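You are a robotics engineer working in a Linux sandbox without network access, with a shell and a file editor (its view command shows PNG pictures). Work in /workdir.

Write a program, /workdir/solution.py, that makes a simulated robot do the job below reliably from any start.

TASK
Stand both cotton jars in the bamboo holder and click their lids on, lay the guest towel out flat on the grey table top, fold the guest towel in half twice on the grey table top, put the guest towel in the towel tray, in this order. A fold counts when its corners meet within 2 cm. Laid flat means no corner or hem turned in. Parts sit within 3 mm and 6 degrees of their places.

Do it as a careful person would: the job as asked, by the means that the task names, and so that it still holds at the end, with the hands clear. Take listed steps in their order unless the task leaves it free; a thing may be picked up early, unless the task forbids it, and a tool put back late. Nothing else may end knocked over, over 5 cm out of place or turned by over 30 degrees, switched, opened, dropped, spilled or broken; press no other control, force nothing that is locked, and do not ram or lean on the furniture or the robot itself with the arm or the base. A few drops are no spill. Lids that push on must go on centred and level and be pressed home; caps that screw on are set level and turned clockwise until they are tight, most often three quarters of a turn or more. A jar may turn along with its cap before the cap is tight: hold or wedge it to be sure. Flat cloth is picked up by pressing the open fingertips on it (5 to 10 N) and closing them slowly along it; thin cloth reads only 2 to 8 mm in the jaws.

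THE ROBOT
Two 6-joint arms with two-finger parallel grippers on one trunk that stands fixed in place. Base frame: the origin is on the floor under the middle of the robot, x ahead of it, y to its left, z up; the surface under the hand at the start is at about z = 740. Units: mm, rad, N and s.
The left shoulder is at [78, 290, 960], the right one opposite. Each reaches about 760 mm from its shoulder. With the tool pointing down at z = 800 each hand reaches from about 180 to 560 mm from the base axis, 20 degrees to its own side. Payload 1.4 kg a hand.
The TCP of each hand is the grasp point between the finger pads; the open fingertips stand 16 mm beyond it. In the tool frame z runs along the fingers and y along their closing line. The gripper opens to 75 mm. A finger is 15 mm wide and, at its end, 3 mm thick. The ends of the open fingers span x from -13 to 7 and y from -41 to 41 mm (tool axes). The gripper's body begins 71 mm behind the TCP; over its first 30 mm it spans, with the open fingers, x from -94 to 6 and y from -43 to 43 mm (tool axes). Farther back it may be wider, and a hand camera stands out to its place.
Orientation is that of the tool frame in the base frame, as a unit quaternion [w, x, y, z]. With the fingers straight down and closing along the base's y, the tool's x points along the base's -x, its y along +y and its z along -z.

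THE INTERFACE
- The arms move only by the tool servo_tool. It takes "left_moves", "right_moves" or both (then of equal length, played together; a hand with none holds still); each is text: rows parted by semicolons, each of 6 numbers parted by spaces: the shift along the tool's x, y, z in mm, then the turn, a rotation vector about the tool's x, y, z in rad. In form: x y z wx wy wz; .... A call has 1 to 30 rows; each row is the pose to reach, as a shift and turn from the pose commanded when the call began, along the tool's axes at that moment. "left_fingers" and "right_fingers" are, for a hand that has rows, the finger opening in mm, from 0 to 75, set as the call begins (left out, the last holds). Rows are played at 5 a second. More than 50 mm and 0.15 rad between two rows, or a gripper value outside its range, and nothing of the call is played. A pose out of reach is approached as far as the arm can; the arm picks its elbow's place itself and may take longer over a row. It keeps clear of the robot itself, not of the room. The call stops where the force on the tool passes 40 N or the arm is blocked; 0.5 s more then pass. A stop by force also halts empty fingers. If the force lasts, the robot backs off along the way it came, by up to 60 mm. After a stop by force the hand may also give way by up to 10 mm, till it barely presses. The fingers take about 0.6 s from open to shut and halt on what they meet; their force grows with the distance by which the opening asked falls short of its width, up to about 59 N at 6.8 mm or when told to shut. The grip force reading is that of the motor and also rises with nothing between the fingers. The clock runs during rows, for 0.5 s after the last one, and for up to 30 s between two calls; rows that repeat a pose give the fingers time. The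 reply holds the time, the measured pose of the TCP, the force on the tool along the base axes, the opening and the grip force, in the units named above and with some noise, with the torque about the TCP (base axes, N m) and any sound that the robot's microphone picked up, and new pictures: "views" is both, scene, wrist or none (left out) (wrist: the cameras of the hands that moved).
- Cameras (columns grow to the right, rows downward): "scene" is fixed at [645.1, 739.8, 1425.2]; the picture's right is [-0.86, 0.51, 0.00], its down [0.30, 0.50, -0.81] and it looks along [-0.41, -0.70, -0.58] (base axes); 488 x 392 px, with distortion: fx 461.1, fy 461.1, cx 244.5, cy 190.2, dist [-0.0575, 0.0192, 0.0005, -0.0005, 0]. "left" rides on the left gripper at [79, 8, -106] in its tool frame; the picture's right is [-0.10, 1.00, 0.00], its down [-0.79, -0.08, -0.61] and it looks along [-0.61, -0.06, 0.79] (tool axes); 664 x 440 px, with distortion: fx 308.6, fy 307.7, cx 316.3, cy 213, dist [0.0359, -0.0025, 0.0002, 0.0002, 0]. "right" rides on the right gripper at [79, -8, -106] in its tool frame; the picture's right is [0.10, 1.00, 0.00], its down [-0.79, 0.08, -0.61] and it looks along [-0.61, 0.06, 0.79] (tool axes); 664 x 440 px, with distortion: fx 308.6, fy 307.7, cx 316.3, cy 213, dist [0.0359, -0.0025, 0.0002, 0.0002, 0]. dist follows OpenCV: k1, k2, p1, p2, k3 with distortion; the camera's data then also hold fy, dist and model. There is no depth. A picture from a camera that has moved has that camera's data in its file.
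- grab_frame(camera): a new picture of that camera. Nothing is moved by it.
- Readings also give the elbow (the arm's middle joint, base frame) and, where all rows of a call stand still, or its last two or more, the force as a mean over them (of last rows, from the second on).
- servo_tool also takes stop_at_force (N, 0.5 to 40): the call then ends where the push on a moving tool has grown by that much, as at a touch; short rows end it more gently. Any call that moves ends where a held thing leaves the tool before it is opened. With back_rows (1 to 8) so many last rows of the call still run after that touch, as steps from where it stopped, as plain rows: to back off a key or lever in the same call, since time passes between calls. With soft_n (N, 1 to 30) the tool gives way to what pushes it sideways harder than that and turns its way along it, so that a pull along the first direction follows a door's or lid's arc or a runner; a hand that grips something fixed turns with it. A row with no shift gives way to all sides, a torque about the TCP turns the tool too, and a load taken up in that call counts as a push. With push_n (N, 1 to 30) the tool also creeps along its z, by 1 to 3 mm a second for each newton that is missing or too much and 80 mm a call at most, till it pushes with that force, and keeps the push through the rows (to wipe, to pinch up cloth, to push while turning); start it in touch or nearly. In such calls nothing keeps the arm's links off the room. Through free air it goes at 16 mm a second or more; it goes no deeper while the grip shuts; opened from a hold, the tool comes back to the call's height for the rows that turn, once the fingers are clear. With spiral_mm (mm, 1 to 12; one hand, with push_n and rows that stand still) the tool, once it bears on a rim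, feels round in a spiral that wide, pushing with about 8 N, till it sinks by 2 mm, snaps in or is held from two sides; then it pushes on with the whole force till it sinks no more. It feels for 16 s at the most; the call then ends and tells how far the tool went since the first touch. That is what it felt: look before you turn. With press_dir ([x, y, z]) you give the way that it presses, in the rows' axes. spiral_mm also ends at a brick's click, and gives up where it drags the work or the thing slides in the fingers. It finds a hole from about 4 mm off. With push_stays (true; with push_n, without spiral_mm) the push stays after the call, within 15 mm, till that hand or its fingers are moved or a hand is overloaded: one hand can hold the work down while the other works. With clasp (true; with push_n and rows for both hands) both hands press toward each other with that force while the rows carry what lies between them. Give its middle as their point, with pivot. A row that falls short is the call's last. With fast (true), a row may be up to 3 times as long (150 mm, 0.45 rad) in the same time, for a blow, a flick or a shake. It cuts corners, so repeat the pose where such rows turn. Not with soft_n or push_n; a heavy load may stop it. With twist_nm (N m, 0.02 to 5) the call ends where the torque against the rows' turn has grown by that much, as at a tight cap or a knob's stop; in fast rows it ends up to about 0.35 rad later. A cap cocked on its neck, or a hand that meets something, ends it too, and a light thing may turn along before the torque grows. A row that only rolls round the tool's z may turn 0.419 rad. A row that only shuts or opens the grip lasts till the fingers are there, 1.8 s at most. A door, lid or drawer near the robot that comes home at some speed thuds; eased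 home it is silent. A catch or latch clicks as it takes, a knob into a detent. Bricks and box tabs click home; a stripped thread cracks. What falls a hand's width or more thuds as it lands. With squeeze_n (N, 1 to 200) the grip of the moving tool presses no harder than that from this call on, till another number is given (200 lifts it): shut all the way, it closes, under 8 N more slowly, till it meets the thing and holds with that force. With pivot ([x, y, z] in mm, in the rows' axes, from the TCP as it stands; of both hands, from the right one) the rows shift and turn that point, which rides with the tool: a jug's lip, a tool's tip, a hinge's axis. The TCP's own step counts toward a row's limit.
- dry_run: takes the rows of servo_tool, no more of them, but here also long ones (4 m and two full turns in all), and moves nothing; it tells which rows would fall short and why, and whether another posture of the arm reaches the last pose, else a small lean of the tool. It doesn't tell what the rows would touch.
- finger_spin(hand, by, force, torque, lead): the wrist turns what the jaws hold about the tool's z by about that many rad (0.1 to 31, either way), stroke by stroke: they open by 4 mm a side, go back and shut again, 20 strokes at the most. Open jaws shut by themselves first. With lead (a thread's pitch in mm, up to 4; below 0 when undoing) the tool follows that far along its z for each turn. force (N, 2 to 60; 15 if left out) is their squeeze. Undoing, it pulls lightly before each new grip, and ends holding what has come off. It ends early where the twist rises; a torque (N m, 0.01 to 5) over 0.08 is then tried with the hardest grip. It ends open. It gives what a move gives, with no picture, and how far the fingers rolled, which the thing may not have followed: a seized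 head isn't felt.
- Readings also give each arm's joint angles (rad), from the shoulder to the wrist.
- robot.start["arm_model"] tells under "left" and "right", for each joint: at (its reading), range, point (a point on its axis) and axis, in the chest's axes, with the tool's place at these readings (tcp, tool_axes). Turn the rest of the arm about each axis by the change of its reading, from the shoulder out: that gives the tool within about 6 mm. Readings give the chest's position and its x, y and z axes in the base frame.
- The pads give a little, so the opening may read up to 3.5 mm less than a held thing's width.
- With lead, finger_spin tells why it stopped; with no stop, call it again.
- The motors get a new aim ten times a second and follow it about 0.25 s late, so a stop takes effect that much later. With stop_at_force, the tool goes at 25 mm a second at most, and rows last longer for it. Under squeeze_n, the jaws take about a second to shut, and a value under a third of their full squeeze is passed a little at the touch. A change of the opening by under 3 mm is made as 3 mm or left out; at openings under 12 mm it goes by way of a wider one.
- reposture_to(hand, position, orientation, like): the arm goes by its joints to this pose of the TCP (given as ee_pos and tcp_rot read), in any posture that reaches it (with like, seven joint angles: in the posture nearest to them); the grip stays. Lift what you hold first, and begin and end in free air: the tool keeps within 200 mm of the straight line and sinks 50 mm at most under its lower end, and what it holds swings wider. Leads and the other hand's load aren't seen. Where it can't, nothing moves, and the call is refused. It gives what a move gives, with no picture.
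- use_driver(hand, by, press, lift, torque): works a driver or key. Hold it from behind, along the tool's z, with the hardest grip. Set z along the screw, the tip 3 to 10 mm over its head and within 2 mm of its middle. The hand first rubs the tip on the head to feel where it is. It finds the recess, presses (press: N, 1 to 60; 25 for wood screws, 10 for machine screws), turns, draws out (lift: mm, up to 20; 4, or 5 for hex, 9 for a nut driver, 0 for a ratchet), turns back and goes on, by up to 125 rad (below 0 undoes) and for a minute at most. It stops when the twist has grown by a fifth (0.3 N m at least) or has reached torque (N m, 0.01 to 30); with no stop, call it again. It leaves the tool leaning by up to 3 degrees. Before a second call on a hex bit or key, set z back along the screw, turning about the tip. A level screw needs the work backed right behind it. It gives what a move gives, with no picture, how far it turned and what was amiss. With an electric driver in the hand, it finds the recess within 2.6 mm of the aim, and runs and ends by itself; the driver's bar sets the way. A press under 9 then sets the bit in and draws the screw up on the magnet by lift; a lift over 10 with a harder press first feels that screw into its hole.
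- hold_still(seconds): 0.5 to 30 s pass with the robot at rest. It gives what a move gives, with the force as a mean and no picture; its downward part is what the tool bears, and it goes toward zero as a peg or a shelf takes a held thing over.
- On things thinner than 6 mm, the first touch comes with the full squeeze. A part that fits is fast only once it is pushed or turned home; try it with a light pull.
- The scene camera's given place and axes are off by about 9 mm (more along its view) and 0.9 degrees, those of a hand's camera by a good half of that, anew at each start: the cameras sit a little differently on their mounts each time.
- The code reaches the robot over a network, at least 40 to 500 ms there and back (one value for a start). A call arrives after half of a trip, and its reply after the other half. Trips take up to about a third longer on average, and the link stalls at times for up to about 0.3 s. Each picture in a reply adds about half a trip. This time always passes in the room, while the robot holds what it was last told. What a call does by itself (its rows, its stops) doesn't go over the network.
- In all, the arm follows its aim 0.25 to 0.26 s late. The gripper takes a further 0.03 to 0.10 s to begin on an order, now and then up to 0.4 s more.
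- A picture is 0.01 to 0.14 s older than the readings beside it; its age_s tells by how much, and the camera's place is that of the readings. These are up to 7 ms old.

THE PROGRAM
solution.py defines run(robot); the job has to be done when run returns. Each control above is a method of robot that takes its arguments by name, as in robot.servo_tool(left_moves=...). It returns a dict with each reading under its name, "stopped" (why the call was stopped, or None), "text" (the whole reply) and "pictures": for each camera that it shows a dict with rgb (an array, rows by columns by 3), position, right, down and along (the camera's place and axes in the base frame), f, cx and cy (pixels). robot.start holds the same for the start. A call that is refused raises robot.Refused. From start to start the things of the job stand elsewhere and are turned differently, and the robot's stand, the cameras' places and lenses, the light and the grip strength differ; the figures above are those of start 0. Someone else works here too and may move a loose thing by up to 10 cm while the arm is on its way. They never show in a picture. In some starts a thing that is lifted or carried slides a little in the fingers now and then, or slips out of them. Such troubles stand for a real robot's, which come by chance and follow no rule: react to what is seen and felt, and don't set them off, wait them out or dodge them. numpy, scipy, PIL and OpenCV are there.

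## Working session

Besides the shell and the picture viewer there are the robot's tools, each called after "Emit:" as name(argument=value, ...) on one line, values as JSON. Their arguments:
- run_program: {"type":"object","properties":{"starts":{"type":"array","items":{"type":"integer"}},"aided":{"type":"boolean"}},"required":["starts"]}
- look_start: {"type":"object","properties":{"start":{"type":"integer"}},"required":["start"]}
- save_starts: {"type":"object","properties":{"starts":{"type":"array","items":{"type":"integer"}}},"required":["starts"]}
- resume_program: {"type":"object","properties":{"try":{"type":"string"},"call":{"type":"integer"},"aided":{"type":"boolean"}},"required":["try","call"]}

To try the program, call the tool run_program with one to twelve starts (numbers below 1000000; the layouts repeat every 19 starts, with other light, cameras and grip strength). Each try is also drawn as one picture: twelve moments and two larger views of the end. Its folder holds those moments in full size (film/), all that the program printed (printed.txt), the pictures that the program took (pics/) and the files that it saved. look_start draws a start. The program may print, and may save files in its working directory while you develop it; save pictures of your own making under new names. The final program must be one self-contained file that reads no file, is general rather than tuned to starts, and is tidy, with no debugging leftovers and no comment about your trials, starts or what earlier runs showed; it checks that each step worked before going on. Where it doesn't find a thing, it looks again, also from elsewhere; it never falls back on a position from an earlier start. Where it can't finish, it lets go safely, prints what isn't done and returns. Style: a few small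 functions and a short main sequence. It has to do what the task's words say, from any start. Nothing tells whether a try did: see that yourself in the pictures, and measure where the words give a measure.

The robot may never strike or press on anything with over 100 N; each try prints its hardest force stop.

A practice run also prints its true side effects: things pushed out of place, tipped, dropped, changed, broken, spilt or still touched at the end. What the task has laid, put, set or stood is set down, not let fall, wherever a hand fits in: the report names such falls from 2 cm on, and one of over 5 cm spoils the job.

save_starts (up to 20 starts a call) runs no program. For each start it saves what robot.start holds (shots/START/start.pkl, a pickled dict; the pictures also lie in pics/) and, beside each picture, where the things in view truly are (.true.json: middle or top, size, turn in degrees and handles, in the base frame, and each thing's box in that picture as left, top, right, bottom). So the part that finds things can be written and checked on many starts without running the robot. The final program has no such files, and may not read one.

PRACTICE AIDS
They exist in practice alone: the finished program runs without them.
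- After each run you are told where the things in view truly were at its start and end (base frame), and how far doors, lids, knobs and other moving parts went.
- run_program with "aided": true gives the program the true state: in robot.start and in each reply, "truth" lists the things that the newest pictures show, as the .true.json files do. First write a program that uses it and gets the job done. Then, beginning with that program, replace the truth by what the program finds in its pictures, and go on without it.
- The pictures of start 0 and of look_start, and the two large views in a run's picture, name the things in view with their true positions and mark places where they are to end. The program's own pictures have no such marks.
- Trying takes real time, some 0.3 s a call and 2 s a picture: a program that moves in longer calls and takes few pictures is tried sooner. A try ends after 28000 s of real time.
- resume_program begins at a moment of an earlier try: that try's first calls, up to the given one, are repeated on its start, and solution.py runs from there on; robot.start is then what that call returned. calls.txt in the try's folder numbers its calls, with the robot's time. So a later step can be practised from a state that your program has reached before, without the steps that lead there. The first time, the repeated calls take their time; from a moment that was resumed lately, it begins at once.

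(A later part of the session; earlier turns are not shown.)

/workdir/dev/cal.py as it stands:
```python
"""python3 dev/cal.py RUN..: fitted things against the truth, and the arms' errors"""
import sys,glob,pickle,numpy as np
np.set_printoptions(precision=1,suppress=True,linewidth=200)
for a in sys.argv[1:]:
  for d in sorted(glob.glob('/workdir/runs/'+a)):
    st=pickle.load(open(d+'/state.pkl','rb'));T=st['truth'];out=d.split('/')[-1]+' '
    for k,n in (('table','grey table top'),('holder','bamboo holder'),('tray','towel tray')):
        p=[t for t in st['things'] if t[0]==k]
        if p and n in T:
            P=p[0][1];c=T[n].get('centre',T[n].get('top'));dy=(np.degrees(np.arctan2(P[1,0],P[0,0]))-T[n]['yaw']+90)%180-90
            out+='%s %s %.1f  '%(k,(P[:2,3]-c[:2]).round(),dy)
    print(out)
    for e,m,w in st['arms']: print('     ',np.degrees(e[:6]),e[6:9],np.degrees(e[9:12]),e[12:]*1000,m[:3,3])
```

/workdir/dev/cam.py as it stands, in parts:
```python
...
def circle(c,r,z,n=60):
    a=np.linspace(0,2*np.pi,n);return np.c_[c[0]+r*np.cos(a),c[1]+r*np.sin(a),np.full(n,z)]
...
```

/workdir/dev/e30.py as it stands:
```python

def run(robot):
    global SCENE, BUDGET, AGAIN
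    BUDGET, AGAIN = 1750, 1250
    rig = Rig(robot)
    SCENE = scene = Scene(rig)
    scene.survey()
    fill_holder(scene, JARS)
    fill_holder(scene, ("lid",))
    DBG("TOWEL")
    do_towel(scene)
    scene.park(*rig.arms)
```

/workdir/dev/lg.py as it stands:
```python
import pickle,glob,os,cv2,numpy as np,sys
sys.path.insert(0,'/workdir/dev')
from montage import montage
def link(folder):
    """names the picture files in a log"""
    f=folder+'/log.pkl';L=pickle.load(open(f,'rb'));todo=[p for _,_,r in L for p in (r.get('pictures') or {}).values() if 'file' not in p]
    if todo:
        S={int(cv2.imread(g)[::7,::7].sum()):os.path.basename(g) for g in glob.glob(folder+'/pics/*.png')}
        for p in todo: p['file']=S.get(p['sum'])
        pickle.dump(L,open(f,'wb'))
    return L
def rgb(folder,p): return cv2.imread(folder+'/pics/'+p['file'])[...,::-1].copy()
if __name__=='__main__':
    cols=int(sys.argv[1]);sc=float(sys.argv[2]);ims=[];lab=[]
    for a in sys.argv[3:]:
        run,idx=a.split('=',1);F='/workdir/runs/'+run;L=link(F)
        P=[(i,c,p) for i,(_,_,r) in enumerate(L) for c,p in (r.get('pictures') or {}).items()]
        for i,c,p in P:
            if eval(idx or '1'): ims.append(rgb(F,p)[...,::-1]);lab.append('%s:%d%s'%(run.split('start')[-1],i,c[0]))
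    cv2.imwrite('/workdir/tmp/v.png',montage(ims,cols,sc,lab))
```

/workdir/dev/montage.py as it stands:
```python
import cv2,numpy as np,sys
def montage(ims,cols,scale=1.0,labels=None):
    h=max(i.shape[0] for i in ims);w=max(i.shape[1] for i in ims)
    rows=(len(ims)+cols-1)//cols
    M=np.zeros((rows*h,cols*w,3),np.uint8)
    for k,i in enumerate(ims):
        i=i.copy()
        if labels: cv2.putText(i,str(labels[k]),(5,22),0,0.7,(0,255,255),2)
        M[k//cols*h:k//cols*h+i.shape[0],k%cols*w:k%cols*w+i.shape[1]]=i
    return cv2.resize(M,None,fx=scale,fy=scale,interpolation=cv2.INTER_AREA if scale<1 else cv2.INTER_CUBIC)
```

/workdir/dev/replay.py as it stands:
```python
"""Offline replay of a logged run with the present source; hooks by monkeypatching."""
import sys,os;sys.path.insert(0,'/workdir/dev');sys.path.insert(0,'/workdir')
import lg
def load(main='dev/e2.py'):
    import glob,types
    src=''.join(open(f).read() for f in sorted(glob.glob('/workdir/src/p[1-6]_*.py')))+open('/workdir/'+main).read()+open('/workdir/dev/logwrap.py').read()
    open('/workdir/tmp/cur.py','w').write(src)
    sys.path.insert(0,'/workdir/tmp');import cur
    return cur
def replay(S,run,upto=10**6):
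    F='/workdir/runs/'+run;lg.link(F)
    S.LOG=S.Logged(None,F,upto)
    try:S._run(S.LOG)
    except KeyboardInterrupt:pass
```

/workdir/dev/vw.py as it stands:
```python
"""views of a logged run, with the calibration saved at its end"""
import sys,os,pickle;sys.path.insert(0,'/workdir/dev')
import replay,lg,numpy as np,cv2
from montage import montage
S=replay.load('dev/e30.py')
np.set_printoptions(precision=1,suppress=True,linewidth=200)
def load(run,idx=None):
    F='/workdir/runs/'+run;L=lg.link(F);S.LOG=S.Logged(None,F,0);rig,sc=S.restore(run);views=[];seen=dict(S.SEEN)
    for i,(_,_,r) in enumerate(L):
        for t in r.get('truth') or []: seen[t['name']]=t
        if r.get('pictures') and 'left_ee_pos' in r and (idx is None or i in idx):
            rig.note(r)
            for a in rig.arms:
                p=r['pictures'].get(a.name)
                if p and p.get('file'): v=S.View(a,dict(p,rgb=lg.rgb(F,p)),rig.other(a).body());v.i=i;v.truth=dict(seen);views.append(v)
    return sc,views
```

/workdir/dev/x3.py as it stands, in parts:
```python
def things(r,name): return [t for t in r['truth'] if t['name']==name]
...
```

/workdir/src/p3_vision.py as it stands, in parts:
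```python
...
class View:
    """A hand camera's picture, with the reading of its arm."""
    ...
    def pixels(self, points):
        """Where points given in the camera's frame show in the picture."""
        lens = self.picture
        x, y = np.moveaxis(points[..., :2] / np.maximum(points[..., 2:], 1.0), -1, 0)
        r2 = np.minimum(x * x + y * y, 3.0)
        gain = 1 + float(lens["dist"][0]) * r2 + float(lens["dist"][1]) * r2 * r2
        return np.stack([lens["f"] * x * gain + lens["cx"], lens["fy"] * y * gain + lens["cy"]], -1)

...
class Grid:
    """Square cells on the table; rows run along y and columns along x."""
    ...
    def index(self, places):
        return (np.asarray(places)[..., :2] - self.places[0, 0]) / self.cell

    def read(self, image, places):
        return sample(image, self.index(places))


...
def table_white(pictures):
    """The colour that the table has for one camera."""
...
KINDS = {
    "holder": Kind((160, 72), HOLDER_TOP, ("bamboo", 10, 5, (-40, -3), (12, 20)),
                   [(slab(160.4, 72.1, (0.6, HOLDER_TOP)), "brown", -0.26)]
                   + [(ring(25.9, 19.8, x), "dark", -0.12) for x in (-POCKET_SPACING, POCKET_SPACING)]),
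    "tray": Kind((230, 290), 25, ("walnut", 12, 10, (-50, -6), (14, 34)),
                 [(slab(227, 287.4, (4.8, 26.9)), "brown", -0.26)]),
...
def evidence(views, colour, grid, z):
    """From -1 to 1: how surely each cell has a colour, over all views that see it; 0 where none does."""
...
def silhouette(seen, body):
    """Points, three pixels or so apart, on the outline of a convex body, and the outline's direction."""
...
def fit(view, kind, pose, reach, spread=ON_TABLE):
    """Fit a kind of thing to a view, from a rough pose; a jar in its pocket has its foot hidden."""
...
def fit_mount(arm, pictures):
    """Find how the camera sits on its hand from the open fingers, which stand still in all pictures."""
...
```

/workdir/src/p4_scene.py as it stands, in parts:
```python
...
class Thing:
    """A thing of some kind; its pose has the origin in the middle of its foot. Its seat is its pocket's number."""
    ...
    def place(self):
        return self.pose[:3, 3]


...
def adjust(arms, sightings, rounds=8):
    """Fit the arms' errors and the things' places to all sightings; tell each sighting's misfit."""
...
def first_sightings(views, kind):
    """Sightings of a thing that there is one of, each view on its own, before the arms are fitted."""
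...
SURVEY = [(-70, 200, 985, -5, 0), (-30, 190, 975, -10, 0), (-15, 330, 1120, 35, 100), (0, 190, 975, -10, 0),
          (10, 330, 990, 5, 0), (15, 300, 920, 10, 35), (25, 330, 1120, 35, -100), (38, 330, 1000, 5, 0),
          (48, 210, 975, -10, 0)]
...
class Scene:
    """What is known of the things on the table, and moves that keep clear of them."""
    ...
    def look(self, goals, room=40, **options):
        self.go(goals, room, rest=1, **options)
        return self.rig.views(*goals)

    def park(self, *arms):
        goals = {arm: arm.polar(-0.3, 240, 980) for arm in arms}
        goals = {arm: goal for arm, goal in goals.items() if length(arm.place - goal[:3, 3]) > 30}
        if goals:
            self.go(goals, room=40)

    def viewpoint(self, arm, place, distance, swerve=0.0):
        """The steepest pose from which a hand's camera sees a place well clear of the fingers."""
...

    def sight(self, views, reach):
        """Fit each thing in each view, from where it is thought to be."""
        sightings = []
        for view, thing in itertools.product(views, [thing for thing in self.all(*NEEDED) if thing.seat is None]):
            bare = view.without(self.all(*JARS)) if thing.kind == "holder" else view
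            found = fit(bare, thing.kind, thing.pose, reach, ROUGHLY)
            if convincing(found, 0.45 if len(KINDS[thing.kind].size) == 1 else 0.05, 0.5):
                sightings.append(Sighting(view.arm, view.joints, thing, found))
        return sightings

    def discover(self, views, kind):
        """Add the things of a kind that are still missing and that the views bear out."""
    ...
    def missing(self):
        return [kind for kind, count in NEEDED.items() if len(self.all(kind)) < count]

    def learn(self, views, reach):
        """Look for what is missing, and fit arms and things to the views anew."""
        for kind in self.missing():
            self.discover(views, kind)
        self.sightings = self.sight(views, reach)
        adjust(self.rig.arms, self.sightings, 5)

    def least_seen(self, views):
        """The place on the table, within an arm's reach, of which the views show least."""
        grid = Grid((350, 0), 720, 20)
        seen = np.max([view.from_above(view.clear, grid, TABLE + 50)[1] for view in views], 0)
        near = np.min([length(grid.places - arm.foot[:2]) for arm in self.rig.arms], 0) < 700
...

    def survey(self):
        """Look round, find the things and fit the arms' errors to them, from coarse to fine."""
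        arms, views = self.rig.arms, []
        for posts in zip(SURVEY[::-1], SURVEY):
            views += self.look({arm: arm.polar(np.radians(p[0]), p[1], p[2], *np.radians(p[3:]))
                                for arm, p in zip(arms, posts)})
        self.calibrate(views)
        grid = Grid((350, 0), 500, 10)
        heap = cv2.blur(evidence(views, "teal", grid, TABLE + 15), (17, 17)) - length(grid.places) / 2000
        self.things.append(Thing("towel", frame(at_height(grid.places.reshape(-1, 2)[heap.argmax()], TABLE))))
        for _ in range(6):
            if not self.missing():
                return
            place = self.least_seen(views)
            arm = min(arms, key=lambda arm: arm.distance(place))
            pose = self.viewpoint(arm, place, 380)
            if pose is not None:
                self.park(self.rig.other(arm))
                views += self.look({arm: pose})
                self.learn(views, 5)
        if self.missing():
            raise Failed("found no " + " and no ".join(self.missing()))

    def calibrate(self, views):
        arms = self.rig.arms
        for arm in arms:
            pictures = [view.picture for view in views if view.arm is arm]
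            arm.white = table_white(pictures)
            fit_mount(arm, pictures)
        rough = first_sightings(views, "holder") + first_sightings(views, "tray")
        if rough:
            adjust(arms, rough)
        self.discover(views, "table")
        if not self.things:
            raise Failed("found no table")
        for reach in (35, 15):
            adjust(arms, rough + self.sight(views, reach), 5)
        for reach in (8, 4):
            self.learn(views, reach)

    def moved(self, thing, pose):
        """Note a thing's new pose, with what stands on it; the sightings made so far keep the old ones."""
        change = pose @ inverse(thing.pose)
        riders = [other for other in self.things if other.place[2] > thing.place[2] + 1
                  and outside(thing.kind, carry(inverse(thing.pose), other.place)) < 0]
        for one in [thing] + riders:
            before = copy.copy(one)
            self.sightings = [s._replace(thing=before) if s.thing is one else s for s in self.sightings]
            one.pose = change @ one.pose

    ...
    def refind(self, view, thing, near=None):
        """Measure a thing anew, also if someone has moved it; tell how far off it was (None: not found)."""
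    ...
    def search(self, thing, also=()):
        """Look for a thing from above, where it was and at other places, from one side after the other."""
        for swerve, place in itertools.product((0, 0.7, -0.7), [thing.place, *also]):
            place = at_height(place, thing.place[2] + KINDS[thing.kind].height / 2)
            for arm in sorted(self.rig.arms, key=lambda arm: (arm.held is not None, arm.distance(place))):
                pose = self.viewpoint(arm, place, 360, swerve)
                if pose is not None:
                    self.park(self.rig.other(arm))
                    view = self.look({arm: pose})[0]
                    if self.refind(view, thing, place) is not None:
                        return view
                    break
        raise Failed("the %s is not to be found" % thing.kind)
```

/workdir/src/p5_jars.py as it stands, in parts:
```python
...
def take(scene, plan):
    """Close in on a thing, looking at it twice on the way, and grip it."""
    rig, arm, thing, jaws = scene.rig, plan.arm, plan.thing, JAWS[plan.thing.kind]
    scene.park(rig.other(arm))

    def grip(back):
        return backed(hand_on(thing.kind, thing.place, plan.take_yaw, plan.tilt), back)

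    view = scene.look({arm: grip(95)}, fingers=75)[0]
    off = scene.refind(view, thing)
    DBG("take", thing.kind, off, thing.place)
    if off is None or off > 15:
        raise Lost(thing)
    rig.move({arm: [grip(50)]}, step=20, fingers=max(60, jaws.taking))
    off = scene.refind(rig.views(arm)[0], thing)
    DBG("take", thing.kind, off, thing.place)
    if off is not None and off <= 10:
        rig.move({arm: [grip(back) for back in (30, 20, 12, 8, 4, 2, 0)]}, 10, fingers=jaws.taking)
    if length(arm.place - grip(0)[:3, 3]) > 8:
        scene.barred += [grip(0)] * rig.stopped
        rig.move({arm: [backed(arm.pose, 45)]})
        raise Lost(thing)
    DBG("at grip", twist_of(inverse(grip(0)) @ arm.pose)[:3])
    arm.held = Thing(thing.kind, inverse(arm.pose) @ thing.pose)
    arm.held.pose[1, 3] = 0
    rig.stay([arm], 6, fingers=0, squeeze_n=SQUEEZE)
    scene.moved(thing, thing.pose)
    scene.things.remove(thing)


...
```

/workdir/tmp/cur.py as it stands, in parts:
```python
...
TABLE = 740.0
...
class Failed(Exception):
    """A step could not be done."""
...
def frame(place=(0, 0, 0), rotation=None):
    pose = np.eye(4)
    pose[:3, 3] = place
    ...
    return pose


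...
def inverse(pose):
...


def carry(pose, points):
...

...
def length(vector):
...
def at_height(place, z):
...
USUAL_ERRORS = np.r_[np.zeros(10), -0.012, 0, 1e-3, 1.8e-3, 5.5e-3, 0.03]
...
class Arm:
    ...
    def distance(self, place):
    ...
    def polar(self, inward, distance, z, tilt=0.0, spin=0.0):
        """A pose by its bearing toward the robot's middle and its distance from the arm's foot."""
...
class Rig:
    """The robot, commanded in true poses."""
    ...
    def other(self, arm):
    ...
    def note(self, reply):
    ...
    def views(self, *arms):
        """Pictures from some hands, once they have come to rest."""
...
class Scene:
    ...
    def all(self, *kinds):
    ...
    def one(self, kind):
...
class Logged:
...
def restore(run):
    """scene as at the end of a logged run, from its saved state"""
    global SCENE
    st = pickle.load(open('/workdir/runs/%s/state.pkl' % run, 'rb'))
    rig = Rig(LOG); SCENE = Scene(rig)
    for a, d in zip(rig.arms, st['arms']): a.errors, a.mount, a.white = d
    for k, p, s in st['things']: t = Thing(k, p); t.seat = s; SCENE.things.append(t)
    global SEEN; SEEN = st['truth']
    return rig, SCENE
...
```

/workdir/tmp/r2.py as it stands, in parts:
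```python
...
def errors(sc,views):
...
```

```bash
cd /workdir; python3 dev/cal.py '052_*' '036_*' 2>&1 | cut -c1-200 | grep start; cat dev/tsurvey.py | head -60
```

```text
052_start20 table [-8.  4.] 0.4  holder [-8.  4.] 0.2  tray [-8.  1.] 0.5  
052_start21 table [10. -0.] 0.2  holder [9. 1.] -0.1  tray [ 9. -1.] -0.1  
052_start23 table [7. 2.] 0.1  holder [7. 0.] 0.0  tray [ 8. -2.] 0.3  
052_start24 table [26.  4.] 1.0  holder [21.  6.] 1.3  tray [-24.   2.] 1.2  
052_start26 table [-0. -9.] -0.6  holder [  1. -10.] -0.2  tray [-5. -6.] -0.9  
052_start27 table [-2.  0.] -0.0  holder [-0. -0.] -0.5  tray [-3. -2.] 0.1  
052_start28 table [-5. -1.] -0.1  holder [-2. -1.] -0.7  tray [-6. -2.] -0.2  
052_start29 table [7. 1.] 0.2  holder [5. 3.] 0.8  tray [6. 0.] 0.2  
052_start30 table [-7.  5.] 0.8  holder [-10.   7.] 0.7  tray [-3.  4.] 0.8  
052_start31 table [-7.  0.] 0.1  holder [-8.  0.] 0.7  tray [-8. -1.] 0.1  
052_start34 table [5. 0.] 0.1  holder [6. 1.] -0.0  tray [ 6. -0.] 0.1  
052_start35 table [-7. -1.] 0.1  holder [-5.  0.] 0.3  tray [-5. -3.] 0.1  
036_start0 table [18.  5.] 0.3  holder [17.  5.] 0.1  tray [19.  4.] 0.1  
036_start1 table [-6.  5.] 0.5  holder [-8.  6.] 0.7  tray [ -9. -10.] -1.7  
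036_start10 table [9. 1.] 0.3  holder [6. 2.] 0.8  tray [ 5. -1.] -0.0  
036_start13 table [ 3. -2.] -0.2  holder [ 5. -2.] 0.3  tray [ 0. -2.] -0.2  
036_start14 table [-8.  5.] 0.4  holder [-9.  4.] -0.2  tray [-7.  2.] 0.4  
036_start17 table [-8.  1.] 0.1  holder [-6.  2.] -0.3  tray [-8. -1.] 0.1  
036_start2 table [10. -0.] 0.2  holder [ 9. -1.] -0.1  tray [9. 0.] 0.0  
036_start4 table [ 7. -0.] 0.1  holder [ 5. -0.] 0.4  tray [6. 0.] 0.2  
036_start5 table [-1. -4.] -0.1  holder [ 7. -6.] 1.8  tray [-3. -3.] -0.2  
036_start6 table [30.  6.] 0.7  holder [26.  4.] 0.9  tray [-23.   0.] 0.7  
036_start7 table [-1. -7.] -0.6  holder [ 1. -5.] -0.8  tray [-5. -7.] -0.5  
036_start9 table [-6. -2.] -0.1  holder [-3. -2.] -0.0  tray [-2. 11.] 2.8  
import sys,time;sys.path.insert(0,'/workdir/dev')
from lg import *
for p in ('p1_geometry','p2_motion','p3_vision','p4_scene'): exec(compile(open(f'/workdir/src/{p}.py').read(),p,'exec'))
np.set_printoptions(precision=2,suppress=True,linewidth=200)
NAME={'bamboo holder':'holder','cotton bud jar':'white jar','cotton pad jar':'green jar','bamboo lid':'lid','towel tray':'tray','grey table top':'table'}
def load(F,upto=999):
    L=link(F)[:upto]
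    class R: start=L[0][2]
    rig=Rig(R);views=[];truth={}
    for i,(_,_,r) in enumerate(L):
        if 'left_ee_pos' in r: rig.note(r)
        for t in r.get('truth') or []:
            c=t.get('centre',t.get('top'))
            if t['name'] in NAME: truth.setdefault((NAME[t['name']],round(c[0]/20),round(c[1]/20)),(NAME[t['name']],np.array(c[:2]),t.get('yaw')))
        for a in rig.arms:
            p=(r.get('pictures') or {}).get(a.name)
            if p and i: views.append(View(a,dict(p,rgb=rgb(F,p)),rig.other(a).body()))
    return rig,views,list(truth.values())
def overlay(v,things):
    im=v.picture['rgb'][...,::-1].copy();im[~v.clear]//=2
    for t in things:
        seen=inverse(v.camera)@t.pose
        for body,_,_ in KINDS[t.kind].outlines:
            P=carry(seen,silhouette(seen,body)[0])
            for u in v.pixels(P[P[:,2]>30]):
                if abs(u).max()<2000: cv2.circle(im,(u*16).astype(int).tolist(),10,(0,0,255),-1,cv2.LINE_AA,4)
    return im
if __name__=='__main__':
  Z={};V,M=pickle.load(open('/workdir/tmp/grip.pkl','rb'))
  for run in sys.argv[1:]:
    s=int(run.split('start')[1]);rig,views,truth=load('/workdir/runs/'+run);t0=time.time();out=[]
    for k,a in enumerate(rig.arms):
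        P=[v.picture for v in views if v.arm is a];
        if 0: m=M[2*s+k];ref=frame(CAMERA_MOUNT[a.name][:3,3]+m[:3],CAMERA_MOUNT[a.name][:3,:3]@turn(m[3:]*.01));out.append(twist_of(ref@inverse(a.mount))*[1,1,1,57,57,57])
    sc=Scene(rig);sc.calibrate(views);things=sc.things;S=sc.sightings;mis=adjust(rig.arms,S,1)
    A=[];B=[]
    for t in things:
        c=[x for x in truth if x[0]==t.kind]
        A.append(t.place[:2]);B.append(min(c,key=lambda x:length(x[1]-t.place[:2]))[1] if c else t.place[:2])
    A=np.array(A);B=np.array(B);ok=length(A-B)<70;a0=A[ok].mean(0);b0=B[ok].mean(0);u,_,vt=np.linalg.svd((A[ok]-a0).T@(B[ok]-b0));E=(A-a0)@u@vt+b0-B
    print(run,'%.0fs'%(time.time()-t0),'mount',np.abs(out).max(0) if out else '','gauge',b0-a0,'mis',np.percentile(mis,[50,90,100]))
    print('   ',' '.join('%s[%d,%d]%.1f'%(t.kind,sum(x.thing is t and x.arm.side>0 for x in S),sum(x.thing is t and x.arm.side<0 for x in S),length(e)) for t,e in zip(things,E)))
    for x,m in zip(S,mis):
        d=twist_of(inverse(x.thing.pose)@x.arm.truly(x.joints)@x.arm.mount@x.fit.seen);Z.setdefault(x.thing.kind,[]).append([d[2],m,x.fit.matched,x.fit.shown])
    pickle.dump(([(a.errors,a.mount,a.white) for a in rig.arms],[(t.kind,t.pose) for t in things]),open(f'/workdir/tmp/cal{s}.pkl','wb'))
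  for k,v in Z.items(): print(k,np.percentile(v,[10,50,90],axis=0).T.tolist().__repr__()[:0],*np.percentile(v,[10,50,90],axis=0).T)
  cv2.imwrite('/workdir/tmp/v.png',montage([overlay(v,things)[:330] for v in views],3,.8))
```

```bash
cd /workdir; cat > tmp/t41.py <<'E'
import sys;sys.path.insert(0,'/workdir/dev')
from vw import *
import collections
for run in sys.argv[1:]:
    F='/workdir/runs/'+run;L=lg.link(F)
    first=next(i for i,l in enumerate(L) if 'squeeze_n' in l[1])
    S.LOG=S.Logged(None,F,0);rig=S.Rig(S.LOG);sc=S.Scene(rig);views=[]
    last={}
    for i,(_,_,r) in enumerate(L[:19]):
        if i and r.get('pictures'):
            rig.note(r)
            for a in rig.arms:
                p=r['pictures'].get(a.name)
                if p and p.get('file'): v=S.View(a,dict(p,rgb=lg.rgb(F,p)),rig.other(a).body());v.i=i;views.append(v)
    sc.calibrate(views)
    T=pickle.load(open(F+'/state.pkl','rb'))['truth']
    out=run+' '
    for k,n in (('table','grey table top'),('holder','bamboo holder'),('tray','towel tray')):
        if sc.all(k): out+='%s %s '%(k,(sc.one(k).place[:2]-T[n].get('centre',T[n].get('top'))[:2]).round())
    print(out,[(t.kind,sum(s.thing is t and s.arm.side>0 for s in sc.sightings),sum(s.thing is t and s.arm.side<0 for s in sc.sightings)) for t in sc.things])
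    mis=S.adjust(rig.arms,sc.sightings,1)
    print('  table sightings',[(s.arm.name[0],[v.i for v in views if v.joints is s.joints and v.arm is s.arm][0],round(s.fit.shown,2),round(s.fit.matched,2),int(m)) for s,m in zip(sc.sightings,mis) if s.thing.kind=='table'])
    for a in rig.arms: print('    ',(a.errors-S.USUAL_ERRORS)/S.ERROR_SPREAD)
def overlay(v,things):
    im=v.picture['rgb'][...,::-1].copy();im[~v.clear]//=2
    for t in things:
        seen=S.inverse(v.camera)@t.pose
        for body,_,_ in S.KINDS[t.kind].outlines:
            P=S.carry(seen,S.silhouette(seen,body)[0])
            for u in v.pixels(P[P[:,2]>30]):
                if abs(u).max()<2000: cv2.circle(im,(u*16).astype(int).tolist(),16,(0,0,255),-1,cv2.LINE_AA,4)
    cv2.putText(im,'%s %d'%(v.arm.name,v.i),(5,25),0,0.8,(0,255,255),2)
    return im
cv2.imwrite('/workdir/tmp/v.png',montage([overlay(v,sc.things)[:330] for v in sorted(views,key=lambda v:v.arm.name)],4,.6))
E
python3 tmp/t41.py 036_start6 036_start1 036_start9 052_start24 2>&1 | sed 's/np.float64//g' | cut -c1-700
```

```text
036_start6 table [30.  6.] holder [26.  5.] tray [-22.  -1.]  [('table', 6, 5), ('holder', 4, 0), ('tray', 1, 9), ('lid', 2, 0), ('lid', 5, 0), ('green jar', 3, 0), ('white jar', 4, 0)]
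  table sightings [('r', 4, (0.12), (0.52), 1), ('l', 6, (0.16), (1.0), 1), ('l', 8, (0.05), (1.0), 2), ('r', 8, (0.22), (0.59), 3), ('l', 10, (0.07), (0.54), 1), ('r', 10, (0.08), (0.61), 11), ('l', 14, (0.16), (1.0), 2), ('r', 14, (0.2), (0.53), 44), ('l', 16, (0.13), (0.89), 4), ('l', 18, (0.1), (0.55), 2), ('r', 18, (0.06), (0.6), 3)]
     [-0.5  0.1  0.2 -1.  -0.4 -0.5  1.4  0.4  1.4 -0.8 -0.4  0.   1.   1.7  2.6  1.1]
     [ 0.9 -0.1  0.2  0.   0.2 -1.  -1.4 -0.4 -0.2  0.4 -1.8  0.1  2.   0.7  1.5  0.3]
036_start1 table [-9.  6.] holder [-15.   3.] tray [ -9. -10.]  [('table', 7, 7), ('holder', 1, 7), ('lid', 5, 2), ('lid', 5, 4), ('green jar', 2, 3), ('white jar', 0, 5), ('tray', 0, 0)]
  table sightings [('l', 2, (0.15), (0.64), 1), ('r', 2, (0.1), (1.0), 3), ('l', 4, (0.25), (0.94), 1), ('l', 6, (0.26), (0.89), 2), ('r', 6, (0.21), (0.7), 4), ('l', 8, (0.22), (1.0), 2), ('r', 8, (0.14), (0.84), 1), ('l', 10, (0.14), (1.0), 2), ('r', 10, (0.22), (1.0), 1), ('l', 12, (0.06), (1.0), 1), ('l', 14, (0.18), (1.0), 2), ('r', 14, (0.26), (0.74), 6), ('r', 16, (0.24), (0.78), 0), ('r', 18, (0.1), (0.7), 4)]
     [-0.7 -0.3 -0.3  2.   0.2 -0.1  0.9 -0.  -0.8 -0.8  0.5  0.1 -0.6 -0.4  0.2  0.5]
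     [ 0.2  0.  -0.4  0.1 -0.3 -0.7 -0.9  0.  -0.2  0.5 -0.9  0.   0.8  0.   1.7  1. ]
036_start9 table [-6. -0.] holder [-4. -1.] tray [-2. 11.]  [('table', 9, 9), ('holder', 9, 2), ('tray', 2, 8), ('lid', 7, 0), ('lid', 6, 0), ('green jar', 5, 2), ('white jar', 6, 1)]
  table sightings [('l', 2, (0.09), (1.0), 1), ('r', 2, (0.13), (1.0), 2), ('l', 4, (0.2), (1.0), 2), ('r', 4, (0.16), (1.0), 1), ('l', 6, (0.25), (0.82), 2), ('r', 6, (0.17), (0.9), 2), ('l', 8, (0.15), (1.0), 5), ('r', 8, (0.18), (1.0), 3), ('l', 10, (0.08), (0.73), 3), ('r', 10, (0.1), (0.58), 26), ('l', 12, (0.24), (0.71), 3), ('r', 12, (0.16), (1.0), 3), ('l', 14, (0.18), (0.85), 1), ('r', 14, (0.27), (0.75), 3), ('l', 16, (0.15), (0.98), 0), ('r', 16, (0.24), (1.0), 1), ('l', 18, (0.1), (1.0), 4), ('r', 18, (0.08), (1.0), 1)]
     [ 0.3 -0.3 -0.1  0.5 -0.1 -0.7  0.6  0.   0.1  0.6 -0.1 -0.   0.9  1.7  1.8 -0.2]
     [ 0.8  0.1  0.2 -0.4  1.1  0.2 -0.6 -0.  -0.   0.5 -1.1  0.1 -1.   0.2  0.9  0.1]
052_start24 table [26.  6.] holder [23.  7.] tray [-24.   2.]  [('table', 7, 2), ('holder', 7, 0), ('tray', 2, 9), ('lid', 5, 0), ('lid', 4, 0), ('green jar', 7, 0), ('white jar', 5, 0)]
  table sightings [('l', 4, (0.14), (0.71), 4), ('r', 4, (0.12), (0.6), 2), ('l', 6, (0.18), (0.76), 1), ('l', 8, (0.05), (1.0), 3), ('r', 8, (0.22), (0.53), 1), ('l', 10, (0.12), (0.61), 1), ('l', 14, (0.19), (0.93), 0), ('l', 16, (0.13), (0.78), 1), ('l', 18, (0.13), (0.86), 2)]
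     [-0.6 -0.2 -0.4 -0.2  0.2  1.2  1.7  0.3  0.4 -0.9  0.2  0.1  1.1  1.   1.5  0.2]
     [ 1.2  0.2 -0.5  0.2  0.2 -0.3 -1.7 -0.3 -0.5 -0.5 -1.5  0.1  0.7  1.1  2.5  1.9]
```

View /workdir/tmp/v.png

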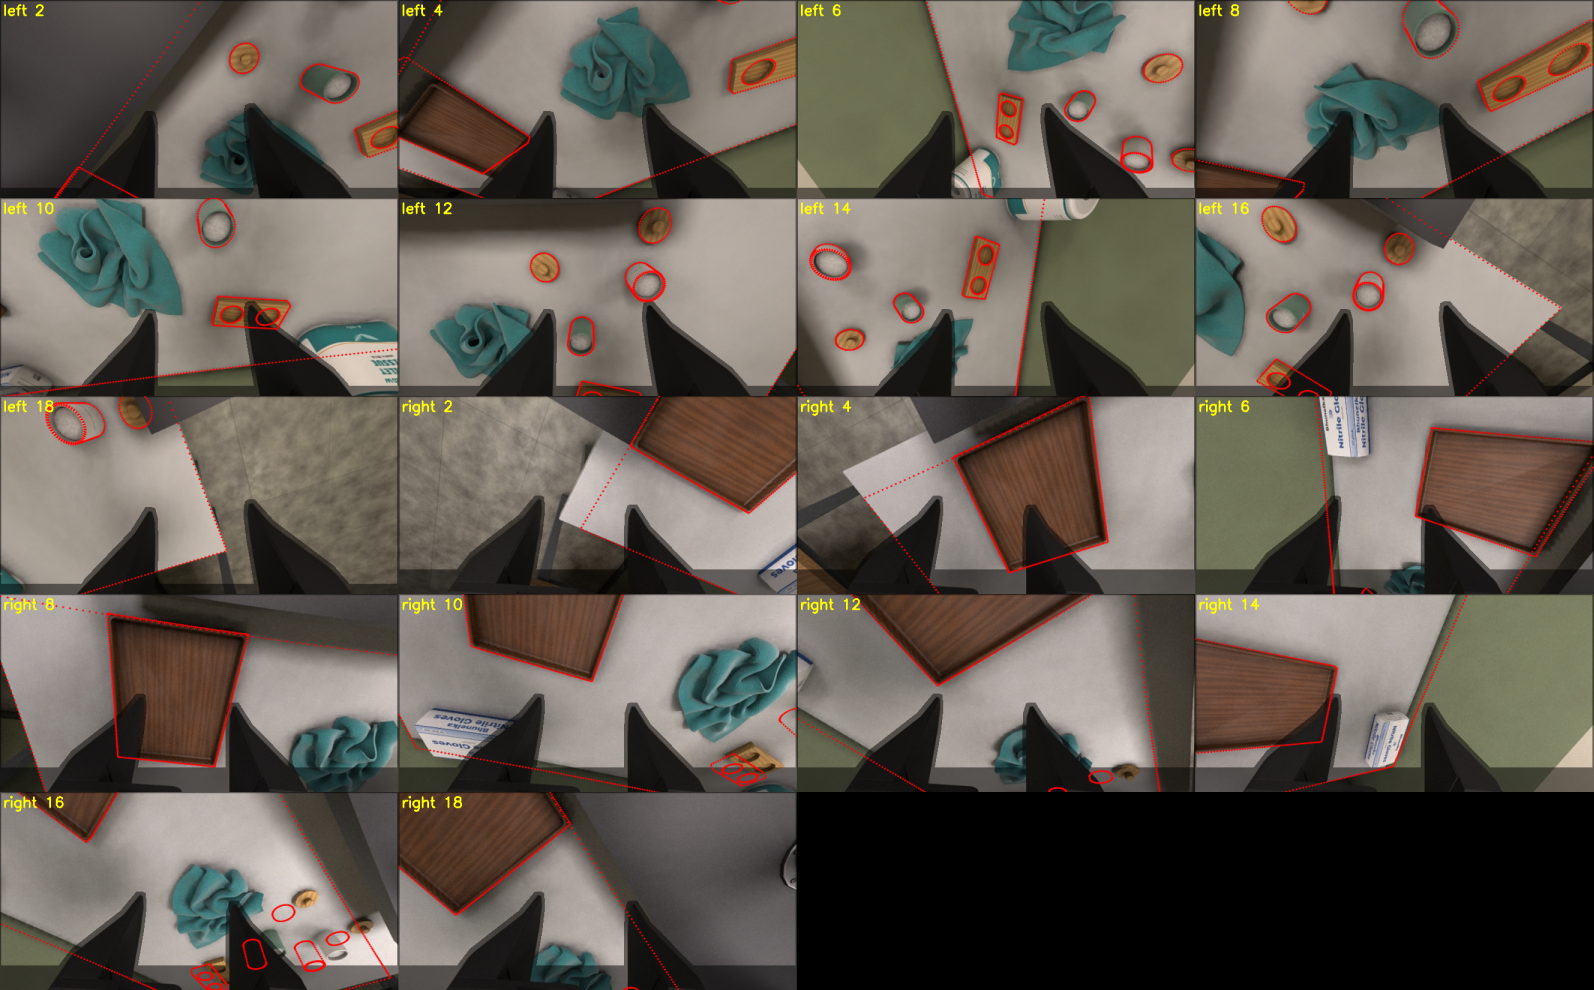

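```bash
cd /workdir; cat > tmp/cv.py <<'E'
import sys;sys.path.insert(0,'/workdir/dev')
from vw import *
def survey_views(run,upto=19):
    F='/workdir/runs/'+run;L=lg.link(F)
    S.LOG=S.Logged(None,F,0);rig=S.Rig(S.LOG);sc=S.Scene(rig);views=[]
    for i,(_,_,r) in enumerate(L[:upto]):
        if i and r.get('pictures'):
            rig.note(r)
            for a in rig.arms:
                p=r['pictures'].get(a.name)
                if p and p.get('file'): v=S.View(a,dict(p,rgb=lg.rgb(F,p)),rig.other(a).body());v.i=i;views.append(v)
    T=pickle.load(open(F+'/state.pkl','rb'))['truth']
    return rig,sc,views,T
E
cat > tmp/t42.py <<'E'
from cv import *
adj=S.adjust
for run in sys.argv[1:]:
    rig,sc,views,T=survey_views(run)
    def adjust(arms,ss,rounds=8):
        m=adj(arms,ss,rounds)
        print(' foot',[a.errors[6:9].round().tolist() for a in arms],' '.join('%s%s%d:%d'%(s.thing.kind[:2],s.arm.name[0],[v.i for v in views if v.joints is s.joints and v.arm is s.arm][0],x) for s,x in zip(ss,m)))
        return m
    S.adjust=adjust
    print(run);sc.calibrate(views)
E
cd tmp; python3 t42.py 052_start24 036_start6 2>&1 | cut -c1-600
```

```text
052_start24
 foot [[-0.0, -0.0, 3.0], [-0.0, -0.0, -9.0]] hol6:1 hol8:1 hol10:2 hol14:1 trr4:2 trr6:1 trr8:0
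 foot [[10.0, -2.0, 0.0], [-10.0, 2.0, -11.0]] hol6:2 hol8:1 hol10:2 hol14:2 trr4:2 trr6:1 trr8:1 tar2:178 tal4:5 tal6:166 tar6:31 tal8:1 tal14:1 tal18:1
 foot [[20.0, 7.0, 0.0], [-20.0, -7.0, -9.0]] hol6:1 hol8:0 hol10:2 hol14:1 trr4:3 trr6:1 trr8:1 tal4:9 tar4:1 tal6:1 tal8:0 tar8:1 tal10:134 tal14:0 tal16:6 tar16:107 tal18:1
 foot [[20.0, 2.0, 2.0], [-20.0, -2.0, -3.0]] hol2:1 lil2:1 grl2:5 trr2:2 tal4:17 hol4:3 trl4:1 tar4:2 trr4:3 tal6:1 hol6:1 lil6:2 lil6:3 grl6:4 whl6:3 tar6:52 trr6:3 tal8:3 hol8:3 trl8:3 grl8:1 tar8:2 trr8:2 tal10:149 hol10:2 tar10:13 trr10:1 lil12:2 lil12:2 grl12:6 whl12:1 trr12:1 tal14:0 hol14:2 lil14:2 grl14:5 whl14:10 trr14:5 tal16:2 hol16:3 lil16:3 lil16:3 grl16:5 whl16:3 trr16:2 tal18:2 lil18:3 whl18:3 trr18:1
 foot [[20.0, 2.0, 2.0], [-20.0, -2.0, -3.0]] hol2:1 lil2:2 grl2:6 trr2:2 tal4:4 hol4:4 trl4:9 tar4:2 trr4:3 tal6:1 hol6:1 lil6:2 lil6:5 grl6:2 whl6:2 trr6:3 tal8:3 hol8:3 trl8:2 grl8:2 tar8:1 trr8:2 tal10:1 hol10:2 grl10:13 trr10:1 lil12:2 lil12:2 grl12:7 whl12:2 trr12:2 tal14:0 hol14:3 lil14:2 grl14:4 whl14:1 trr14:4 tal16:1 hol16:3 lil16:4 lil16:2 grl16:5 whl16:2 trr16:2 tal18:2 lil18:3 whl18:1 trr18:2
036_start6
 foot [[-4.0, -0.0, 5.0], [4.0, 0.0, -5.0]] hol12:1 hol16:3 hol18:2 trl4:2 trr4:1 trr6:1
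 foot [[19.0, 13.0, -21.0], [-19.0, -13.0, -17.0]] hol12:9 hol16:2 hol18:9 trl4:14 trr4:20 trr6:9 tal4:100 tal6:10 tar6:24 tal8:3 tar8:27 tal14:5 tar14:17 tal16:17 tar16:64 tal18:8 tar18:33
 foot [[-1.0, 15.0, -23.0], [1.0, -15.0, -22.0]] hol12:11 hol16:3 hol18:11 trl4:16 trr4:14 trr6:8 tal4:28 tar4:5 tal6:15 tar6:14 tal8:5 tar8:7 tar10:5 tal14:7 tar14:10 tal16:23 tal18:12
 foot [[10.0, 11.0, 5.0], [-10.0, -11.0, -4.0]] lil2:3 trr2:8 tal4:48 trl4:69 tar4:5 trr4:4 tal6:1 lil6:3 tar6:35 trr6:4 tal8:2 trl8:2 grl8:6 tar8:4 trr8:4 grl10:6 tar10:9 trr10:3 hol12:2 lil12:2 trr12:2 tal14:5 lil14:2 grl14:3 tar14:36 trr14:6 tal16:25 hol16:3 lil16:5 lil16:2 trr16:2 tal18:17 hol18:3 lil18:4 trr18:1
 foot [[17.0, 3.0, 8.0], [-17.0, -3.0, -1.0]] lil2:5 trr2:9 tar4:1 trr4:2 tal6:1 lil6:4 whl6:1 trr6:3 tal8:2 trl8:1 grl8:4 tar8:3 trr8:2 tal10:2 grl10:6 tar10:11 trr10:1 hol12:1 lil12:2 whl12:2 trr12:2 tal14:2 hol14:2 lil14:2 grl14:3 whl14:1 tar14:44 trr14:4 tal16:4 hol16:3 lil16:4 lil16:3 whl16:2 trr16:2 tal18:2 hol18:4 lil18:3 tar18:3 trr18:1
```

```bash
cd /workdir; python3 - <<'E'
p='src/p4_scene.py';s=open(p).read()
old=s[s.index("    def survey(self):"):s.index("    def moved(self")]
new='''    def survey(self):
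        """Look round and find the things; each arm sees holder and tray if it can, which ties the two together."""
        arms, views = self.rig.arms, []
        for posts in zip(SURVEY[::-1], SURVEY):
            views += self.look({arm: arm.polar(np.radians(p[0]), p[1], p[2], *np.radians(p[3:]))
                                for arm, p in zip(arms, posts)})
        for arm in arms:
            pictures = [view.picture for view in views if view.arm is arm]
            arm.white = table_white(pictures)
            fit_mount(arm, pictures)
        seen = self.calibrate(views)
        for arm, thing in itertools.product(arms, self.all("holder", "tray")):
            if seen.count((arm, thing.kind)) < 2:
                views += self.view_of(arm, thing.place, 400)
        self.calibrate(views)
        for _ in range(6):
            if self.missing():
                place = self.least_seen(views)
                views += self.view_of(min(arms, key=lambda arm: arm.distance(place)), place, 380)
                self.learn(views, 5)
        if self.missing():
            raise Failed("found no " + " and no ".join(self.missing()))

    def calibrate(self, views):
        """Fit arms and things to some views, from coarse to fine; tell which arm has seen which landmark well."""
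        arms, self.things = self.rig.arms, []
        for arm in arms:
            arm.errors = USUAL_ERRORS.copy()
        rough = first_sightings(views, "holder") + first_sightings(views, "tray")
        if rough:
            adjust(arms, rough)
        self.discover(views, "table")
        if not self.things:
            raise Failed("found no table")
        for reach in (20, 12):
            adjust(arms, rough + self.sight(views, reach), 5)
        for reach in (8, 4):
            self.learn(views, reach)
        grid = Grid((350, 0), 500, 10)
        heap = cv2.blur(evidence(views, "teal", grid, TABLE + 15), (17, 17)) - length(grid.places) / 2000
        self.things.append(Thing("towel", frame(at_height(grid.places.reshape(-1, 2)[heap.argmax()], TABLE))))
        return [(sighting.arm, sighting.thing.kind) for sighting in rough]

'''
s=s.replace(old,new)
s=s.replace('''    def sight(self, views, reach):''','''    def view_of(self, arm, place, distance, swerve=0.0):
        """A list with one hand's view of a place, the other being parked; it is empty if that is out of reach."""
        pose = self.viewpoint(arm, place, distance, swerve)
        if pose is None:
            return []
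        self.park(self.rig.other(arm))
        return self.look({arm: pose})

    def sight(self, views, reach):''')
old=s[s.index("            for arm in sorted(self.rig.arms, key=lambda arm: (arm.held is not None"):s.index('''        raise Failed("the %s is not to be found"''')]
new='''            arms = sorted(self.rig.arms, key=lambda arm: (arm.held is not None, arm.distance(place)))
            for view in self.view_of(arms[0], place, 360, swerve) or self.view_of(arms[1], place, 360, swerve):
                if self.refind(view, thing, place) is not None:
                    return view
'''
s=s.replace(old,new)
open(p,'w').write(s)
E
cat > tmp/t43.py <<'E'
from cv import *
import time
for run in sys.argv[1:]:
    rig,sc,views,T=survey_views(run);t0=time.time()
    for arm in rig.arms:
        P=[v.picture for v in views if v.arm is arm];arm.white=S.table_white(P);S.fit_mount(arm,P)
    seen=sc.calibrate(views)
    out=run+' %.0fs '%(time.time()-t0)
    for k,n in (('table','grey table top'),('holder','bamboo holder'),('tray','towel tray')):
        if sc.all(k): out+='%s %s '%(k,(sc.one(k).place[:2]-T[n].get('centre',T[n].get('top'))[:2]).round())
    for a in rig.arms:
        for t in sc.all('holder','tray'):
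            n=seen.count((a,t.kind));p=sc.viewpoint(a,t.place,400)
            out+=' %s%s:%d'%(a.name[0],t.kind[0],n)+('' if n>1 else '(no)' if p is None else '(%d)'%np.degrees(np.arccos(-p[2,2])))
    print(out,sc.missing(),flush=True)
E
cd tmp; (python3 t43.py $(cd ../runs; ls -d 052_*) > a.txt 2>&1 &  python3 t43.py $(cd ../runs; ls -d 036_*) > b.txt 2>&1; wait); cat a.txt b.txt | cut -c1-200
```

```text
052_start20 13s table [-8.  5.] holder [-9.  5.] tray [-9. -1.]  lh:0(40) lt:0(no) rh:5 rt:0(5) []
052_start21 13s table [10.  0.] holder [9. 1.] tray [21. 15.]  lh:5 lt:0(45) rh:2 rt:2 []
052_start23 14s table [7. 3.] holder [7. 2.] tray [ 9. -3.]  lh:7 lt:0(no) rh:2 rt:1(4) []
052_start24 14s table [ 1. -3.] holder [ 2. -2.] tray [-3. -3.]  lh:4 lt:0(29) rh:0(45) rt:3 []
052_start26 15s table [-0. -7.] holder [  4. -12.] tray [-5. -6.]  lh:6 lt:0(45) rh:2 rt:2 []
052_start27 14s table [-0.  1.] holder [-1.  0.] tray [-2. -2.]  lh:2 lt:0(no) rh:6 rt:0(10) []
052_start28 14s table [-5.  0.] holder [-3.  2.] tray [-6. -2.]  lh:6 lt:0(45) rh:1(35) rt:3 []
052_start29 13s table [8. 1.] holder [6. 2.] tray [ 6. -1.]  lh:5 lt:0(35) rh:1(35) rt:2 []
052_start30 17s table [-7.  6.] holder [-11.   9.] tray [-2.  4.]  lh:4 lt:0(35) rh:1(45) rt:4 []
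052_start31 16s table [-8.  2.] holder [-10.   1.] tray [-8. -1.]  lh:4 lt:0(29) rh:0(35) rt:4 []
052_start34 15s table [5. 0.] holder [ 92. -10.] tray [ 5. -1.]  lh:2 lt:0(no) rh:1(29) rt:1(4) []
052_start35 13s table [-7. -1.] holder [ 64. -25.] tray [-6. -3.]  lh:2 lt:0(no) rh:1(35) rt:0(10) []
036_start0 14s table [18.  5.] holder [17.  5.] tray [19.  4.]  lh:7 lt:0(45) rh:2 rt:1(4) []
036_start1 12s table [-8.  6.] holder [-14.   2.] tray [ -9. -10.]  lh:0(40) lt:0(no) rh:5 rt:0(5) []
036_start10 14s table [9. 1.] holder [6. 2.] tray [ 5. -0.]  lh:6 lt:0(35) rh:1(35) rt:3 []
036_start13 15s table [ 3. -2.] holder [ 6. -1.] tray [ 1. -2.]  lh:6 lt:0(45) rh:2 rt:2 []
036_start14 15s table [-8.  5.] holder [-11.   5.] tray [-6.  2.]  lh:6 lt:0(45) rh:0(29) rt:2 []
036_start17 15s table [-8.  2.] holder [-8.  5.] tray [-9. -2.]  lh:2 lt:0(35) rh:0(no) rt:4 []
036_start2 15s table [10.  0.] holder [9. 1.] tray [9. 0.]  lh:7 lt:0(45) rh:2 rt:2 []
036_start4 16s table [6. 1.] holder [4. 1.] tray [ 7. -0.]  lh:7 lt:0(no) rh:2 rt:1(4) []
036_start5 14s table [-0. -3.] holder [ 7. -4.] tray [-3. -3.]  lh:4 lt:0(29) rh:0(45) rt:3 []
036_start6 13s table [ 8. -5.] holder [ 6. -2.] tray [-0. -4.]  lh:3 lt:1(25) rh:0(45) rt:2 []
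036_start7 17s table [-0. -6.] holder [ 3. -2.] tray [-4. -7.]  lh:6 lt:0(45) rh:0(29) rt:1(0) []
036_start9 13s table [-6. -0.] holder [-4. -1.] tray [-2. 11.]  lh:6 lt:0(45) rh:1(35) rt:3 []
```

```bash
cd /workdir; ls runs/052_start35 | head -40; cat runs/052_start35/printed.txt | tail -5; grep -h "pull" runs/052_*/dbg.txt runs/036_*/dbg.txt; cat tmp/t14.py; ls; ls shots | head -50 | tr '\n' ' '
```

```text
calls.txt
dbg.txt
err.txt
film
film.png
log.pkl
pics
printed.txt
solution.py
state.pkl
top_095.png
top_105.png
top_121.png
top_130.png
top_149.png
top_160.png
top_173.png
top_187.png
top_205.png
top_223.png
top_232.png
top_245.png
top_257.png
top_273.png
top_284.png
top_299.png
top_319.png
variant 3 70
TimeUp() ['do_towel', 'lay_flat', 'LIMIT']
calls 320 clock 787.6 real 1754
[29] pull [-43.9 -20.4   0. ]
[30] pull [-76.9  28.5   0. ]
import sys;sys.path.insert(0,'/workdir/tmp');from t13 import *
ims=[]
for s in range(19):
    sc,tw=layout(s);t0=time.time();print(s,end=' ')
    im=np.full((300,400,3),255,np.uint8);px=lambda p:np.stack([200-np.asarray(p)[...,1]/4,260-np.asarray(p)[...,0]/4],-1).round().astype(np.int32)
    for t in sc.things:
        z=S.KINDS[t.kind].size
        if len(z)==2: cv2.polylines(im,[px(S.carry(t.pose,np.array([[1,1,0],[1,-1,0],[-1,-1,0],[-1,1,0]])*[z[0]/2,z[1]/2,0]))],True,(0,0,0))
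    cv2.rectangle(im,px([168,437]).tolist(),px([-68,-437]).tolist(),(150,150,150))
    for a in sc.rig.arms: cv2.circle(im,px(a.foot).tolist(),660//4,(255,200,200))
    for k,p in enumerate(tw):cv2.circle(im,px(p).tolist(),2,(0,0,255) if k==2 else (0,160,0),-1)
    try:
        st=S.find_station(sc);F=S.station_points(st,np.array([1,-1,1,-1])*206,np.array([1,1,-1,-1])*145);cv2.polylines(im,[px(F[[0,1,3,2]])],True,(160,160,0),2)
        P=S.plan_second_fold(sc,np.r_[F[2:]+190*st.away,F[2:]+40*st.away]);a=P.grip.edge;b=P.goal+P.grip.aside;cv2.arrowedLine(im,px(a).tolist(),px(b).tolist(),(255,0,0) if P.arm.side>0 else (0,0,255))
        print('f2',P.arm.name,'tilt %.0f cost %.2f'%(np.degrees(P.grip.tilt),P.cost),'to', 'left' if P.grip.inward[1]>0 else 'right',end=' ')
        M=S.plan_lift(sc,S.OpenCorner(P.goal,np.array([-P.grip.inward,S.unit(P.grip.aside)])));print('lift tilt %.0f'%np.degrees(M.grip.tilt),'outward' if sc.rig.arms[1].distance(M.goal[-1][:3,3])>sc.rig.arms[1].distance(M.goal[0][:3,3]) else 'inward',end=' ')
    except S.Failed as e:print(e,end='')
    print('%.1fs'%(time.time()-t0));ims.append(im)
cv2.imwrite('tmp/v.png',montage(ims,5,0.8,[str(i) for i in range(19)]))
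dev
pics
runs
shots
solution.py
src
start0
tmp
0 1 10 11 12 13 14 15 16 17 18 19 2 20 21 22 23 24 25 26 27 28 29 3 30 31 32 33 34 35 36 37 38 39 4 5 6 7 8 9 
```

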